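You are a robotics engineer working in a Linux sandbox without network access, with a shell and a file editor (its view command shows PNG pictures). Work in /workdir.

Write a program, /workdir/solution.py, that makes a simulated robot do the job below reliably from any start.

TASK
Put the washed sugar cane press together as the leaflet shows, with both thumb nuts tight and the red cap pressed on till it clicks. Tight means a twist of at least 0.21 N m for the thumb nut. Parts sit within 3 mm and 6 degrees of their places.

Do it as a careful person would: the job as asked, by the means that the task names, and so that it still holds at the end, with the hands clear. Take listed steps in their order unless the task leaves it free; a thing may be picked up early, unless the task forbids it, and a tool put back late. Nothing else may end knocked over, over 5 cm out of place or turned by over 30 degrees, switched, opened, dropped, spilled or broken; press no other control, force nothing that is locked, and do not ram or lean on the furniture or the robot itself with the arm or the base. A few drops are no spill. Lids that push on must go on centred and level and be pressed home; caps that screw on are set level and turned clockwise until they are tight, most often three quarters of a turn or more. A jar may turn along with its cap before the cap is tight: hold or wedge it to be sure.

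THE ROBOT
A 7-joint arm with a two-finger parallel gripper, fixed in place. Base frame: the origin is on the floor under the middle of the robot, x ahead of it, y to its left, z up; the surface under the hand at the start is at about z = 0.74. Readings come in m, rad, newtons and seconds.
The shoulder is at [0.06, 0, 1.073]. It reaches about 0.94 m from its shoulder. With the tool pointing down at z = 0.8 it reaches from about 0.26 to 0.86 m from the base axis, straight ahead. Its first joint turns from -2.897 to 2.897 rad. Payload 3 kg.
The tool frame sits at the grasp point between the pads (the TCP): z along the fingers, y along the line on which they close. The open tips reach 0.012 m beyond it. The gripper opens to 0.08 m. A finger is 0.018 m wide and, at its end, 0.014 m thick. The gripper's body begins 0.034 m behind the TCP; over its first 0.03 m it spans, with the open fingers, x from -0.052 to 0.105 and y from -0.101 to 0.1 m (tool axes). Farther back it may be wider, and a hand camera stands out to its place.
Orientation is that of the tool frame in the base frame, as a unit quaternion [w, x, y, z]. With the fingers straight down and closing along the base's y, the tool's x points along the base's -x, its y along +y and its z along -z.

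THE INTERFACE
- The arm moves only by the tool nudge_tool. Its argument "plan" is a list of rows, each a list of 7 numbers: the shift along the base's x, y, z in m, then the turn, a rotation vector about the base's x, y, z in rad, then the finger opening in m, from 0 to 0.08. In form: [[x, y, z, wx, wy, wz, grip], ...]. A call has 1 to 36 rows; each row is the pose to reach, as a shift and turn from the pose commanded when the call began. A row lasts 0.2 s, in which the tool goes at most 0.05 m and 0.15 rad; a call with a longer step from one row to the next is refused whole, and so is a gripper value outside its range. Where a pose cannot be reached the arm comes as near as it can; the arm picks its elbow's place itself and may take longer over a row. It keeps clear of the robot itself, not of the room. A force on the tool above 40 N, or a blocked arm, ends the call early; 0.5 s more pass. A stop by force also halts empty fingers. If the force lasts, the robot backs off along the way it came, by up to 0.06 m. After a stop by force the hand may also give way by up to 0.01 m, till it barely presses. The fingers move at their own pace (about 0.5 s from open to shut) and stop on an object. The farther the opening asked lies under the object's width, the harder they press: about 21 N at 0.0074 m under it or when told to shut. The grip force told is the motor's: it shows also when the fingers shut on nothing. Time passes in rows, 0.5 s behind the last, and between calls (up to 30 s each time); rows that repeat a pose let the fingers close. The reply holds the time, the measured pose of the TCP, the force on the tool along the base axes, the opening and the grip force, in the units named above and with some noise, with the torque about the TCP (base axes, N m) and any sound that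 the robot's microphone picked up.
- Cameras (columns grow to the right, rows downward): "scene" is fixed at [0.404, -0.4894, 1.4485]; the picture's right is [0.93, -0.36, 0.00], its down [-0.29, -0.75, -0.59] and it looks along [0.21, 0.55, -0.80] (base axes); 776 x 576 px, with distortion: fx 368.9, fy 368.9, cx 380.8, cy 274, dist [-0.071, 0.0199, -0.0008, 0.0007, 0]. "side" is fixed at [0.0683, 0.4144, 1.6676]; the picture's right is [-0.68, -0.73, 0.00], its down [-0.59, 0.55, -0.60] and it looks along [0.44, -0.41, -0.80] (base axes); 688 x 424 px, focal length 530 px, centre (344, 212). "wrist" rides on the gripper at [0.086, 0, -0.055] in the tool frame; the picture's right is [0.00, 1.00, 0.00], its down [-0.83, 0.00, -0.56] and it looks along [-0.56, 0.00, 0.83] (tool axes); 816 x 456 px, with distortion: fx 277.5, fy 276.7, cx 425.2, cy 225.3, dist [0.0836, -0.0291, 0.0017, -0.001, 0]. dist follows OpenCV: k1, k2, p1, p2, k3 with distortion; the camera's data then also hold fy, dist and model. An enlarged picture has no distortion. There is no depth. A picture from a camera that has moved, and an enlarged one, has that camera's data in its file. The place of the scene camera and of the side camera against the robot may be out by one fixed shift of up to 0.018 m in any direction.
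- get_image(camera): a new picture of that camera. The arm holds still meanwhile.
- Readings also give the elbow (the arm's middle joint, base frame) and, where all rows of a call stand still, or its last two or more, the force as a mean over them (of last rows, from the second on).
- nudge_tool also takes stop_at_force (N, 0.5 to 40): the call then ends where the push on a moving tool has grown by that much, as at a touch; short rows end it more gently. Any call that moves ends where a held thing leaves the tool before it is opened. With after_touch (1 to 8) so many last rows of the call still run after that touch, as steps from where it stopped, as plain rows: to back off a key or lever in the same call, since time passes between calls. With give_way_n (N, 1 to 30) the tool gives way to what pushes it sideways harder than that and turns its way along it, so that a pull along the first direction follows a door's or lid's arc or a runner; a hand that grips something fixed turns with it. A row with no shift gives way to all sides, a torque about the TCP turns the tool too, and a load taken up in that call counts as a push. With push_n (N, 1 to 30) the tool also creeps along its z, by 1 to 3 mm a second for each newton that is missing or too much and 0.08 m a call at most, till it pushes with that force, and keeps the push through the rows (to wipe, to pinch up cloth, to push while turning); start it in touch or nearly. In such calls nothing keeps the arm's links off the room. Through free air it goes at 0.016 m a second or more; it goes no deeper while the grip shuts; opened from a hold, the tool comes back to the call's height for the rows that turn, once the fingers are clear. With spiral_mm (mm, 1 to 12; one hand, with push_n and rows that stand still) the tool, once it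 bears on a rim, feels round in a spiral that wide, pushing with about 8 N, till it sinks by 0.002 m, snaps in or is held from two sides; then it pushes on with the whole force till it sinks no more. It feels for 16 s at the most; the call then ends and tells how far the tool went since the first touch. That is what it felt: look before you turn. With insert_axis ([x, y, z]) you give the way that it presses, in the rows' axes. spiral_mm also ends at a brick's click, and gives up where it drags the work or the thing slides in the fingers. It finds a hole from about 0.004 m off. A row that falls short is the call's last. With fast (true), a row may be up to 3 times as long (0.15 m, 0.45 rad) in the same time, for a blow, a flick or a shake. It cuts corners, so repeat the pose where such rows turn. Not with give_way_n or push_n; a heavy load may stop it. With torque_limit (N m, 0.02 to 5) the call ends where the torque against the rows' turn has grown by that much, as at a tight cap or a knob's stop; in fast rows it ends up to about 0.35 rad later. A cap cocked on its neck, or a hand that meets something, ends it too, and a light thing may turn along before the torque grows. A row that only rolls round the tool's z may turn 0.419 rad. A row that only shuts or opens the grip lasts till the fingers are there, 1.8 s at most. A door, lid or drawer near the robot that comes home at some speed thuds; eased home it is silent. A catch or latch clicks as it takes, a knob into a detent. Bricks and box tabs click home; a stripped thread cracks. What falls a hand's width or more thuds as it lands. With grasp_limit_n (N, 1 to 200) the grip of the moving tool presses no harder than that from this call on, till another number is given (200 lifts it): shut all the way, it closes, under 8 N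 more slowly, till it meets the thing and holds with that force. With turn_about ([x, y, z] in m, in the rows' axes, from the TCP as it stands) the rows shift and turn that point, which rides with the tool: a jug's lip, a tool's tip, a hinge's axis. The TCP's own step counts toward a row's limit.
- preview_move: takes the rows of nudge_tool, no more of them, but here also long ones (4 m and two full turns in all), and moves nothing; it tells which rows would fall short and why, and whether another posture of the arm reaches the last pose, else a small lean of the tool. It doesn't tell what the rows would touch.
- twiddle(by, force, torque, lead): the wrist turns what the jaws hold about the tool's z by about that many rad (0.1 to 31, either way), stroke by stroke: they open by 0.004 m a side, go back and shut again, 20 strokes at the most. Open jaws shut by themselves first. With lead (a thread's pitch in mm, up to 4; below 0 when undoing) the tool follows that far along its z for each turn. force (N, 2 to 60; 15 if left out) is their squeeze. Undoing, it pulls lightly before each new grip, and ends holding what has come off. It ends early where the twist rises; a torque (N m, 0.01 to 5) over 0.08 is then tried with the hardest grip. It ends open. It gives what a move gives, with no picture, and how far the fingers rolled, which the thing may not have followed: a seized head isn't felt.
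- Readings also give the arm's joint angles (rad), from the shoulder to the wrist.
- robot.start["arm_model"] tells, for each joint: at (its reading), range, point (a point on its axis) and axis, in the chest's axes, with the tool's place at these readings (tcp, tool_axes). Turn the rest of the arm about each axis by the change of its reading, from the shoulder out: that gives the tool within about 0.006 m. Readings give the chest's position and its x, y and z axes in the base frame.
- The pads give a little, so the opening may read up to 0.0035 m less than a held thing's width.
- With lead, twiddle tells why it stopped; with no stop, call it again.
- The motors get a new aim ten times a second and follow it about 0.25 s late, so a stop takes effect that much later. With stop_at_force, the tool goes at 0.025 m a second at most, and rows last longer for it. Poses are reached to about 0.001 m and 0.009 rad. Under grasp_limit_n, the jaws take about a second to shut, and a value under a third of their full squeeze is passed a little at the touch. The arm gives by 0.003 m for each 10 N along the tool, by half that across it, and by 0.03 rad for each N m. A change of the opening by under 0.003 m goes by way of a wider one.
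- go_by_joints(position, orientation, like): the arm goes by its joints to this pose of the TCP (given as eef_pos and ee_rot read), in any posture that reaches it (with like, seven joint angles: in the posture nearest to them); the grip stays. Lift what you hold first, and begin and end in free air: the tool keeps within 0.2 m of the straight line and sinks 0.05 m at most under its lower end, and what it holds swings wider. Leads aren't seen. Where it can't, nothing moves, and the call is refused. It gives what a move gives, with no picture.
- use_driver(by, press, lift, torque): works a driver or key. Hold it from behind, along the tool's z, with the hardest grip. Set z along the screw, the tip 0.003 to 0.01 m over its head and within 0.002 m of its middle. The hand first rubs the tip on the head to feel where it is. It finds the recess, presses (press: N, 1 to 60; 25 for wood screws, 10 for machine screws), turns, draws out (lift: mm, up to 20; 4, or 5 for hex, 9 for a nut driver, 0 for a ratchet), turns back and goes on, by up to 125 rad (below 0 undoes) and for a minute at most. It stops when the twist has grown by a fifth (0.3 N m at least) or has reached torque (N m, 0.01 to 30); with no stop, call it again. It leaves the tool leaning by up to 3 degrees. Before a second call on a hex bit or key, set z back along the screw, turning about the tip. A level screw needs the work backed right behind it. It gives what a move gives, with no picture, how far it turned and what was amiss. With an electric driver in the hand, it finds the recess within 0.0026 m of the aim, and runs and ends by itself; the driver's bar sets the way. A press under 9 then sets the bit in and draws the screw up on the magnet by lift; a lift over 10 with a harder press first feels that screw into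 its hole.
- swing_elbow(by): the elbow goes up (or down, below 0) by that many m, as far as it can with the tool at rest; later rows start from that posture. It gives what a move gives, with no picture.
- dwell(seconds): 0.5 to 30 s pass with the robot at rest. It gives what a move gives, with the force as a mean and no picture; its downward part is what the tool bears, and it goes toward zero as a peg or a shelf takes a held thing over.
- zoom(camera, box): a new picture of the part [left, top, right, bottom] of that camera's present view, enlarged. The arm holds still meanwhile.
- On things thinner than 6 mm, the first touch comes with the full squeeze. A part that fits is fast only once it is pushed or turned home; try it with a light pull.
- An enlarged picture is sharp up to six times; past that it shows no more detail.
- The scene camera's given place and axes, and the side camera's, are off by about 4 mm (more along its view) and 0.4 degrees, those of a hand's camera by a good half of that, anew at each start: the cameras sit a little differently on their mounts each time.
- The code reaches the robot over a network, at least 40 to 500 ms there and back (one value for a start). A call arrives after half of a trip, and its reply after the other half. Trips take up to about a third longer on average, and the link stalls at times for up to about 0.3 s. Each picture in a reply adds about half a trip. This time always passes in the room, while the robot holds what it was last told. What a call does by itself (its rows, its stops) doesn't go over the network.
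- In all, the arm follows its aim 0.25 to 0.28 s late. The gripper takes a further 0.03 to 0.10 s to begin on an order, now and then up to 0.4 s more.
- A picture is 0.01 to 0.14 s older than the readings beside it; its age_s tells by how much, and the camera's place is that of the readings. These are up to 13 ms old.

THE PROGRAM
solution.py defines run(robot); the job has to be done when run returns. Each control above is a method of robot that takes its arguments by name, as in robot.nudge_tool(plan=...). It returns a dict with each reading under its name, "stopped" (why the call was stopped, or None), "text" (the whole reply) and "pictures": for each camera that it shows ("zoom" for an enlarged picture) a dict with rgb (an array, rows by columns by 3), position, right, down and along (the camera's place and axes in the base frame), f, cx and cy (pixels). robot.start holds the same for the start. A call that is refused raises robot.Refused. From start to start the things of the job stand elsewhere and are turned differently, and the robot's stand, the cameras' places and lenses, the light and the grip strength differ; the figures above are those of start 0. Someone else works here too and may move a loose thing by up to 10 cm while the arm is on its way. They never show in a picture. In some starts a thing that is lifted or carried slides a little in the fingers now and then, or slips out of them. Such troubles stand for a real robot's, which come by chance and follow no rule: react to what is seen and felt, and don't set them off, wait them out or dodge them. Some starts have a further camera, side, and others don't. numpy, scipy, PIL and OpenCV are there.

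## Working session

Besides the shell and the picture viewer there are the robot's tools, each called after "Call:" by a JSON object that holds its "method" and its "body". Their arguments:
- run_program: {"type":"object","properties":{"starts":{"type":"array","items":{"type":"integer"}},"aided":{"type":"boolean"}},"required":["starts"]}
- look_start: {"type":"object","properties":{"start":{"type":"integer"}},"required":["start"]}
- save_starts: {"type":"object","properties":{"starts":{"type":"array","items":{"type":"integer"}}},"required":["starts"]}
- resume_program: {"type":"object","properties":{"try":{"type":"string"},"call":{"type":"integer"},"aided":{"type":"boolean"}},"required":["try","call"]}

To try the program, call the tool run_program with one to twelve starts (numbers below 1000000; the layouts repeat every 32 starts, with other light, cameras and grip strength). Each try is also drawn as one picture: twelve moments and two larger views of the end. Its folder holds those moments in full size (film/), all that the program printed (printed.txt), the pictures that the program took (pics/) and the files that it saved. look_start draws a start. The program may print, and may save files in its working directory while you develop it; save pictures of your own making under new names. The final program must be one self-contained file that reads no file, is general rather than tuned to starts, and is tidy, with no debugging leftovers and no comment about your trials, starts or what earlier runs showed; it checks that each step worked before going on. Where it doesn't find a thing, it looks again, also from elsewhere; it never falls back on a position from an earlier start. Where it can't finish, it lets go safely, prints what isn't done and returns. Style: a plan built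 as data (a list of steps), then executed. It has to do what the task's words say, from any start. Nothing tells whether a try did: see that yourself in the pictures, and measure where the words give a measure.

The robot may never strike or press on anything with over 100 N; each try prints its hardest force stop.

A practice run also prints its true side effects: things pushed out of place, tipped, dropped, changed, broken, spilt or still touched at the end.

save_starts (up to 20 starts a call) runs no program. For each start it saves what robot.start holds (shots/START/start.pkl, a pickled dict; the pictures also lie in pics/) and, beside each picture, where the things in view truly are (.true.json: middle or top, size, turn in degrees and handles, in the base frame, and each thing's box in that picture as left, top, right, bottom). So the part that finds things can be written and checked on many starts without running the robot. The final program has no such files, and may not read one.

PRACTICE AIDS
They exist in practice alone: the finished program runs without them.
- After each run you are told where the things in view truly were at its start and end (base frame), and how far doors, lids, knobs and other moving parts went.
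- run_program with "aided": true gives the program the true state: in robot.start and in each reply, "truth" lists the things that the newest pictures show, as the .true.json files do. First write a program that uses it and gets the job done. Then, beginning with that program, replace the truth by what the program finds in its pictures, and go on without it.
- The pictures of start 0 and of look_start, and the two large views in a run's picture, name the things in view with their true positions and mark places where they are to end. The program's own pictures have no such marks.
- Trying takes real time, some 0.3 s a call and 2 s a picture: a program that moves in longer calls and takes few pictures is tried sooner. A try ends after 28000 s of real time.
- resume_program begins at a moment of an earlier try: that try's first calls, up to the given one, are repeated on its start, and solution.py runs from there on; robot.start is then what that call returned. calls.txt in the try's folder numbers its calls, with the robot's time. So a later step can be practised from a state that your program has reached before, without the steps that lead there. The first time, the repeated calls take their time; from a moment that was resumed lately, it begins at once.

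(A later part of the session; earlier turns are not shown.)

```bash
cd /workdir && tail -8 runs/016_start46/printed.txt | cut -c1-200; grep -n -B3 -A2 -E "at its end|passed its limit" runs/015*/log.txt runs/016*/log.txt | cut -c6-290 | grep -v skew | head -24; grep -n "leant" runs/015_start5/log.txt | head -2 | cut -c1-100; grep -h -B4 -A3 "heard: snap" runs/015_start{1,2}/log.txt | cut -c1-150; grep -h " height" runs/015*/log.txt | awk '{printf "%s:%.1f ", $3, $2-$3}' | tr ' ' '\n' | sort -t: -k1,1n -k2,2n | awk -F: '{a[$1]=a[$1]" "$2} END{for(k in a){n=split(a[k],v," "); print k,n,v[1],v[int(n/2)],v[n-1],v[n]}}'
```

```text
    job.survey(); job.survey(); arm.picture('scene')
    ~~~~~~~~~~^^
  File "solution.py", line 1125, in survey
    self.travel(next(filter(reachable, tools), within_reach(tools[0])), 80, floor=280)
    ~~~~~~~~~~~^^^^^^^^^^^^^^^^^^^^^^^^^^^^^^^^^^^^^^^^^^^^^^^^^^^^^^^^^^^^^^^^^^^^^^^
  File "solution.py", line 1074, in travel
    raise Trouble(f"the arm was held up on its way ({stopped})")
<run_path>.Trouble: the arm was held up on its way (fell short)
015_start0/log.txt-21-   #24 t56 nu 14 (688.4 110.5 319.3 roll -10.2 lean 2.7,15.6) w79.7 F-0,-0,-0.4 T0.02,-0.01,0.01 q-2.2,2.0,-0.2 
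015_start0/log.txt-22-   #26 t60 nu 14 (687.2 -148.1 317.2 roll 13.1 lean -3.7,15.4) w79.7 F-0,1,0.9 T-0.01,0.02,0.01 q-2.6,2.0,-0.6 
015_start0/log.txt:23:   #28 t63 nu 14 (655.3 -331.4 316.8 roll 28.4 lean -4.4,9.0) w79.7 F0,-0,0.9 T-0.05,0.00,-0.02 q-2.9,1.6,-1.0 out of reach, approached as far as the arm can: row 9 (row 9: joint 1 at its end (1 is at the shoulder); short by 0.02 m and 0.017 rad)
015_start0/log.txt:24:   #29 t64 nu 1 (655.4 -330.9 320.7 roll 28.3 lean -4.4,9.0) w79.7 F0,-1,-0.1 T0.01,-0.04,-0.03 q-2.9,1.6,-1.0 out of reach, approached as far as the arm can: row 1 (row 1: joint 1 at its end (1 is at the shoulder); short by 0.039 m and 0.0 rad)
015_start0/log.txt-25-   #30 t69 go posit=[ 0.656 -0.332  1.061] orien=[-0.087  0.007  0.996  0.004] like=[-0.507  0.     0.     1.22   0.     1.789 -0.958] (655.4 -331.4 321.0 roll 28.2 lean -4.5,9.0) w79.7 F0,-0,-0.2 T0.01,0.00,0.01 q-0.5,-0.0,-0.5 
015_start0/log.txt-26-   #31 t72 nu 8 (642.2 -408.2 314.2 roll 34.8 lean -4.5,6.4) w79.7 F0,1,-0.3 T-0.01,0.00,0.01 q-0.6,-0.0,-0.6 

016_start39/log.txt-129-   #99 t194 nu 2 (262.1 780.4 121.8 roll 9.5 lean 1.6,-9.5) w28.4 F0,0,0.6 T0.01,-0.04,-0.01 q1.2,0.2,-0.1 
016_start39/log.txt-130-   #100 t196 nu 6 stop_=6 (262.2 781.3 99.7 roll 9.5 lean 1.6,-9.5) w28.4 F-1,-0,1.1 T0.03,0.01,0.05 q1.2,0.2,-0.1 
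016_start39/log.txt-131-   #101 t197 nu 3 (262.4 781.1 99.7 roll 9.5 lean 1.6,-9.5) w11.0 F2,-0,-0.2 T0.02,0.00,0.00 q1.2,0.2,-0.1 
016_start39/log.txt:132:   #102 t201 nu 14 (416.8 598.0 143.1 roll 21.0 lean 3.6,-8.5) w11.0 F1,0,-3.9 T0.00,-0.01,0.02 q0.8,0.2,-0.3 stops so far: 1, the hardest at 40 N | stopped in row 14: the force on the tool passed its limit at 40 N (the readings are from after the stop)
016_start39/log.txt:133:TROUBLE the arm was held up on its way (stopped in row 14: the force on the tool passed its limit at 40 N (the readings are from after the stop); the commanded pose is now the measured one)
016_start39/log.txt-134-   #103 t202 nu 3 (416.9 598.0 142.6 roll 20.9 lean 3.6,-8.6) w80.0 F-1,1,0.7 T0.00,-0.03,-0.01 q0.8,0.2,-0.3 stops so far: 1, the hardest at 40 N
016_start39/log.txt-135-   #104 t203 nu 2 (417.1 598.5 208.7 roll 20.9 lean 3.6,-8.6) w80.0 F0,0,-0.9 T0.01,0.03,-0.03 q0.8,0.3,-0.3 stops so far: 1, the hardest at 40 N
311:   #242 t733 nu 3 (639.6 -392.8 26.1 roll 83.7 lean -39.6,3.9) w27.0 F-0,0,-1.1 T0.01,-0.02,0.00
312:   #243 t734 nu 2 (637.2 -391.8 24.0 roll 83.8 lean -39.7,4.1) w27.0 F0,0,-0.4 T0.00,-0.01,0.02 
   kept [-0.0, 0.0, -0.66]
   #315 t1010 nu 3 (469.5 370.2 187.7 roll 3.5 lean 0.7,-0.1) w22.9 F-0,0,-0.2 T0.01,-0.02,-0.02 q0.4,0.4,0.0 
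   #316 t1012 nu 9 stop_=8 (469.4 370.3 176.9 roll 3.5 lean 0.5,-0.3) w22.9 F0,0,4.3 T0.01,-0.02,0.00 q0.4,0.3,0.0 
 height 163.25 163.5
   #317 t1016 nu 12 stop_=22 (469.7 371.0 175.5 roll 3.6 lean 0.4,-0.7) w22.9 F0,-1,1.5 T-0.06,-0.03,0.03 q0.4,0.3,0.0 heard: snap | stopped in row 12
 height 161.86 162
   #318 t1017 nu 1 (468.9 370.2 175.5 roll 3.6 lean 0.3,-0.2) w22.9 F2,1,1.3 T0.06,-0.09,0.03 q0.4,0.3,0.0 
   #319 t1018 nu 2 (469.0 370.1 175.2 roll 3.7 lean 0.5,0.2) w32.1 F0,1,0.0 T0.00,0.00,-0.04 q0.4,0.3,0.0 
--
   #302 t934 nu 3 (492.7 230.0 189.7 roll 52.2 lean 0.0,-0.2) w22.9 F0,1,0.0 T-0.04,-0.02,-0.01 q-0.0,0.5,-0.9 
   #303 t935 nu 2 (494.9 229.4 188.7 roll 52.4 lean 0.0,-0.2) w22.9 F-0,1,-0.5 T0.00,-0.01,0.00 q-0.0,0.5,-0.9 
   #304 t938 nu 9 stop_=8 (495.5 230.3 177.9 roll 52.3 lean 0.0,-0.2) w22.9 F-0,-0,2.6 T0.02,0.02,-0.01 q-0.0,0.5,-0.9 
 height 162.82 163.5
   #305 t940 nu 12 stop_=22 (495.1 230.4 176.6 roll 52.3 lean 0.0,-0.2) w22.9 F-1,-0,0.1 T-0.02,0.00,0.01 q-0.0,0.5,-0.9 heard: snap | stopped in row 
 height 161.52 162
   #306 t941 nu 1 (495.2 230.1 176.6 roll 52.3 lean 0.0,-0.2) w22.9 F-2,1,0.5 T0.07,0.02,0.03 q-0.0,0.5,-0.9 
   #307 t942 nu 2 (495.1 230.2 176.6 roll 52.3 lean -0.3,-0.3) w32.0 F0,-0,0.0 T-0.02,0.00,0.01 q-0.0,0.5,-0.8 
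147.3 33 -10.7 0.5 1.9 1.9
151.3 11 0.1 0.9 1.2 1.3
163.5 8 -1.4 -0.7 -0.6 -0.2
41 12 -0.2 0.3 0.5 0.5
42 36 -0.9 -0.1 0.5 0.5
46 37 -0.5 0.4 2.3 2.3
121 11 -0.7 -0.4 -0.2 -0.0
133 56 -0.7 0.2 7.8 8.0
147 11 -0.1 0.4 1.0 1.7
162 8 -1.2 -0.5 -0.1 0.1
```

```bash
cd /workdir && tail -5 runs/016_start46/calls.txt | cut -c1-200; grep -c . runs/016_start46/log.txt; grep -B12 -m1 "^TROUBLE" runs/016_start39/log.txt | cut -c1-170 | head -6; grep -E "found|DROP|^K" runs/016_start39/log.txt | cut -c1-420; grep -h -B7 -A1 "^ height 4[78]\.[0-9]* 46" runs/015*/log.txt | cut -c1-190 | head -40
```

```text
138 317.1 s nudge_tool
139 317.5 s get_image
140 321.6 s nudge_tool
141 322.1 s get_image
142 326.2 s nudge_tool
187
   #94 t186 nu 1 (325.4 560.4 239.8 roll 60.2 lean 0.3,-0.1) w80.1 F-0,-1,-0.5 T-0.02,0.00,-0.02 q0.7,0.4,-0.9 
 grip short roller (263.5 779.5 99.0 roll 9.4 lean 1.6,-9.9) [0.0, 0.0, 99.0] 29 1.69 (417.8 599.9 0.0 yaw 40.0 tilt 0.0)
   #95 t190 nu 13 (263.1 778.9 157.4 roll 9.6 lean 1.6,-9.5) w28.4 F1,1,-0.5 T-0.03,0.00,0.02 q1.2,0.2,-0.1 
   skew [0.47, 0.22, 0.08]
  fit14 inspect 0.76 d [-1.28, 0.22, 0.0] rot [0.0, 0.0, -0.0] (262.2 779.8 0.0 yaw 44.8 tilt 0.0)
 grip short roller (262.2 779.8 99.0 roll 9.3 lean 1.6,-9.9) [0.0, 0.0, 99.0] 29 1.69 (417.8 599.9 0.0 yaw 40.0 tilt 0.0)
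  found carton 890,435; leaflet 470,668 L; holder 148,755; plate 96,674; crank 28,652; gear 534,232; gear 389,168; gear 561,115; cap 245,401; bushing 645,450; bushing 443,400; bushing 458,498; nut 342,268; nut 202,437; straine 679,187; short r 263,779; short r 315,724; long ro 345,641
K 4
DROP short roller 6 13 [70.66, 98.35, 140.96]
DROP plate 11 31 [-40.82, 171.97, 116.48]
  found carton 891,436; leaflet 489,690 L; holder 140,760; crank 28,653; gear 561,114; gear 389,168; gear 534,232; cap 245,402; nut 202,437; nut 343,269; short r 284,662 L; short r 349,614 L
  found carton 890,435; leaflet 489,690 L; holder 140,761; crank 28,652; gear 561,115; gear 389,168; gear 534,233; cap 244,401; nut 201,437; nut 341,268; short r 284,662 L; short r 348,614 L
   skew [0.14, 0.05, 0.35]
  fit21 hold 0.78 d [1.16, 0.14, -2.0] rot [-0.0, 0.7, 0.0] 
   #145 t310 nu 3 (626.3 -56.2 162.6 roll 55.5 lean 0.5,-0.6) w12.4 F-0,0,-4.7 T-0.01,-0.01,-0.02 q-0.7,0.6,-0.8 
   #146 t312 nu 2 (625.9 -54.9 162.6 roll 55.3 lean 0.5,-0.6) w12.4 F0,0,-3.9 T0.00,-0.04,0.02 q-0.7,0.6,-0.8 
   #147 t316 nu 16 stop_=8 (625.7 -54.2 144.5 roll 55.3 lean 0.8,-0.6) w12.4 F0,1,-3.0 T-0.03,0.00,0.00 q-0.7,0.6,-0.7 stopped in row 16: force
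   #148 t333 nu 3 push_=10 spira=3.5 (625.1 -55.8 144.5 roll 56.0 lean 0.8,-1.0) w10.9 F1,-1,4.0 T0.00,-0.17,-0.03 q-0.7,0.6,-0.8 the tool went since the first touch: [-0.0012, -0.0018, 0.00
   #149 t350 nu 3 push_=10 spira=3.5 (625.6 -57.2 144.4 roll 56.7 lean 1.1,-0.7) w10.9 F0,3,3.8 T0.17,-0.06,0.01 q-0.7,0.6,-0.8 the tool went since the first touch: [0.0009, -0.0012, -0.0001
 height 48.09 46
   #150 t351 nu 3 (625.3 -57.3 144.5 roll 56.3 lean 1.0,-0.7) w10.9 F1,3,0.6 T0.20,-0.07,0.02 q-0.7,0.6,-0.8 
   #151 t353 nu 4 stop_=8 (625.2 -57.7 144.5 roll 56.4 lean 1.2,-0.7) w10.9 F1,2,-2.8 T0.15,-0.07,-0.02 q-0.7,0.6,-0.8 stopped in row 4: force
   #152 t370 nu 3 push_=10 spira=3.5 (624.2 -57.0 144.5 roll 57.4 lean 0.6,-0.7) w10.9 F2,-1,2.9 T-0.14,0.02,0.00 q-0.7,0.6,-0.8 the tool went since the first touch: [-0.0012, 0.0007, 0.0]
   #153 t387 nu 3 push_=10 spira=3.5 (625.6 -58.3 144.6 roll 58.4 lean 1.2,-0.6) w10.9 F0,3,2.4 T0.19,-0.05,-0.04 q-0.7,0.5,-0.8 the tool went since the first touch: [0.0012, -0.001, 0.0]
 height 48.29 46
   #154 t388 nu 3 (625.4 -58.7 144.7 roll 55.6 lean 1.2,-0.5) w10.9 F-0,3,-2.0 T0.16,0.05,0.00 q-0.6,0.5,-0.8 
   #155 t390 nu 4 stop_=8 (625.2 -58.3 144.6 roll 55.6 lean 1.0,-0.6) w10.9 F-1,-0,-1.6 T0.03,0.03,-0.02 q-0.6,0.5,-0.8 stopped in row 4: force
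   #156 t407 nu 3 push_=10 spira=3.5 (624.3 -58.9 144.7 roll 56.3 lean 1.0,-0.8) w10.9 F1,2,3.7 T0.04,0.00,0.02 q-0.6,0.5,-0.8 the tool went since the first touch: [-0.001, -0.0003, 0.0]
   #157 t424 nu 3 push_=10 spira=3.5 (623.4 -59.5 144.6 roll 56.1 lean 1.1,-0.9) w10.9 F2,1,4.7 T0.04,-0.06,0.00 q-0.6,0.5,-0.8 the tool went since the first touch: [-0.0007, -0.0007, 0.0001
 height 48.29 46
TROUBLE the short roller did not go in
--
   #194 t417 nu 3 (219.0 376.3 102.0 roll 42.9 lean -0.3,0.1) w11.7 F-0,-1,-0.5 T-0.04,0.09,0.03 q-0.5,1.5,0.2 
   #195 t421 nu 14 (471.2 369.6 181.7 roll 92.8 lean -0.4,-0.3) w11.7 F0,-0,-4.9 T-0.01,0.03,0.03 q-0.6,1.6,-0.8 
   skew [-0.36, 0.03, -0.34]
  fit27 hold 0.83 d [0.82, -0.32, -0.57] rot [0.2, -0.4, -0.0] 
   #197 t423 nu 3 (469.5 372.0 170.1 roll 92.4 lean -1.2,-0.3) w11.6 F1,-0,-5.0 T0.00,-0.02,-0.01 q-0.6,1.6,-0.8 
   #198 t424 nu 2 (468.4 372.7 169.7 roll 92.3 lean -1.2,-0.3) w11.6 F0,0,-4.4 T0.02,0.01,0.01 q-0.6,1.6,-0.8 
   #199 t428 nu 17 stop_=8 (468.1 373.3 148.5 roll 92.3 lean -1.1,-0.4) w11.6 F-0,1,-2.5 T0.00,0.03,-0.01 q-0.6,1.6,-0.8 stopped in row 17: force
 height 47.1 46
   #200 t430 nu 2 (468.1 373.3 148.5 roll 92.3 lean -1.1,-0.4) w21.4 F-0,-0,0.1 T0.01,-0.03,-0.01 q-0.6,1.6,-0.8 
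--
  fit17 hold 0.80 d [0.51, 0.05, -0.9] rot [-0.0, 0.7, 0.0] 
   #143 t311 nu 3 (726.4 -35.7 165.0 roll 83.1 lean 0.5,-0.2) w12.3 F1,0,-4.4 T-0.01,-0.01,-0.02 q-0.5,0.5,-1.2 
   #144 t312 nu 2 (726.4 -35.6 165.1 roll 83.1 lean 0.5,-0.2) w12.3 F0,0,-4.5 T0.00,0.01,-0.02 q-0.5,0.5,-1.2 
   #145 t313 nu 2 (725.7 -34.4 165.2 roll 83.0 lean 0.5,-0.2) w12.3 F-0,0,-4.2 T0.03,-0.01,-0.02 q-0.5,0.5,-1.2 
   #146 t314 nu 2 (725.7 -34.4 165.0 roll 83.0 lean 0.5,-0.2) w12.3 F0,-1,-4.6 T0.02,0.02,0.01 q-0.5,0.5,-1.2 
   #147 t315 nu 2 (725.7 -34.4 165.1 roll 83.0 lean 0.5,-0.2) w12.3 F0,-0,-3.0 T0.03,0.01,0.03 q-0.5,0.5,-1.2 
   #148 t320 nu 17 stop_=8 (725.5 -35.6 145.4 roll 83.1 lean 0.5,-0.2) w12.3 F-0,0,-3.2 T-0.05,0.08,-0.03 q-0.5,0.5,-1.2 stopped in row 17: force
 height 47.5 46
   #149 t321 nu 2 (725.6 -35.6 145.5 roll 83.1 lean 0.5,-0.2) w22.3 F1,-0,-0.5 T0.03,0.01,0.00 q-0.5,0.5,-1.2 
```

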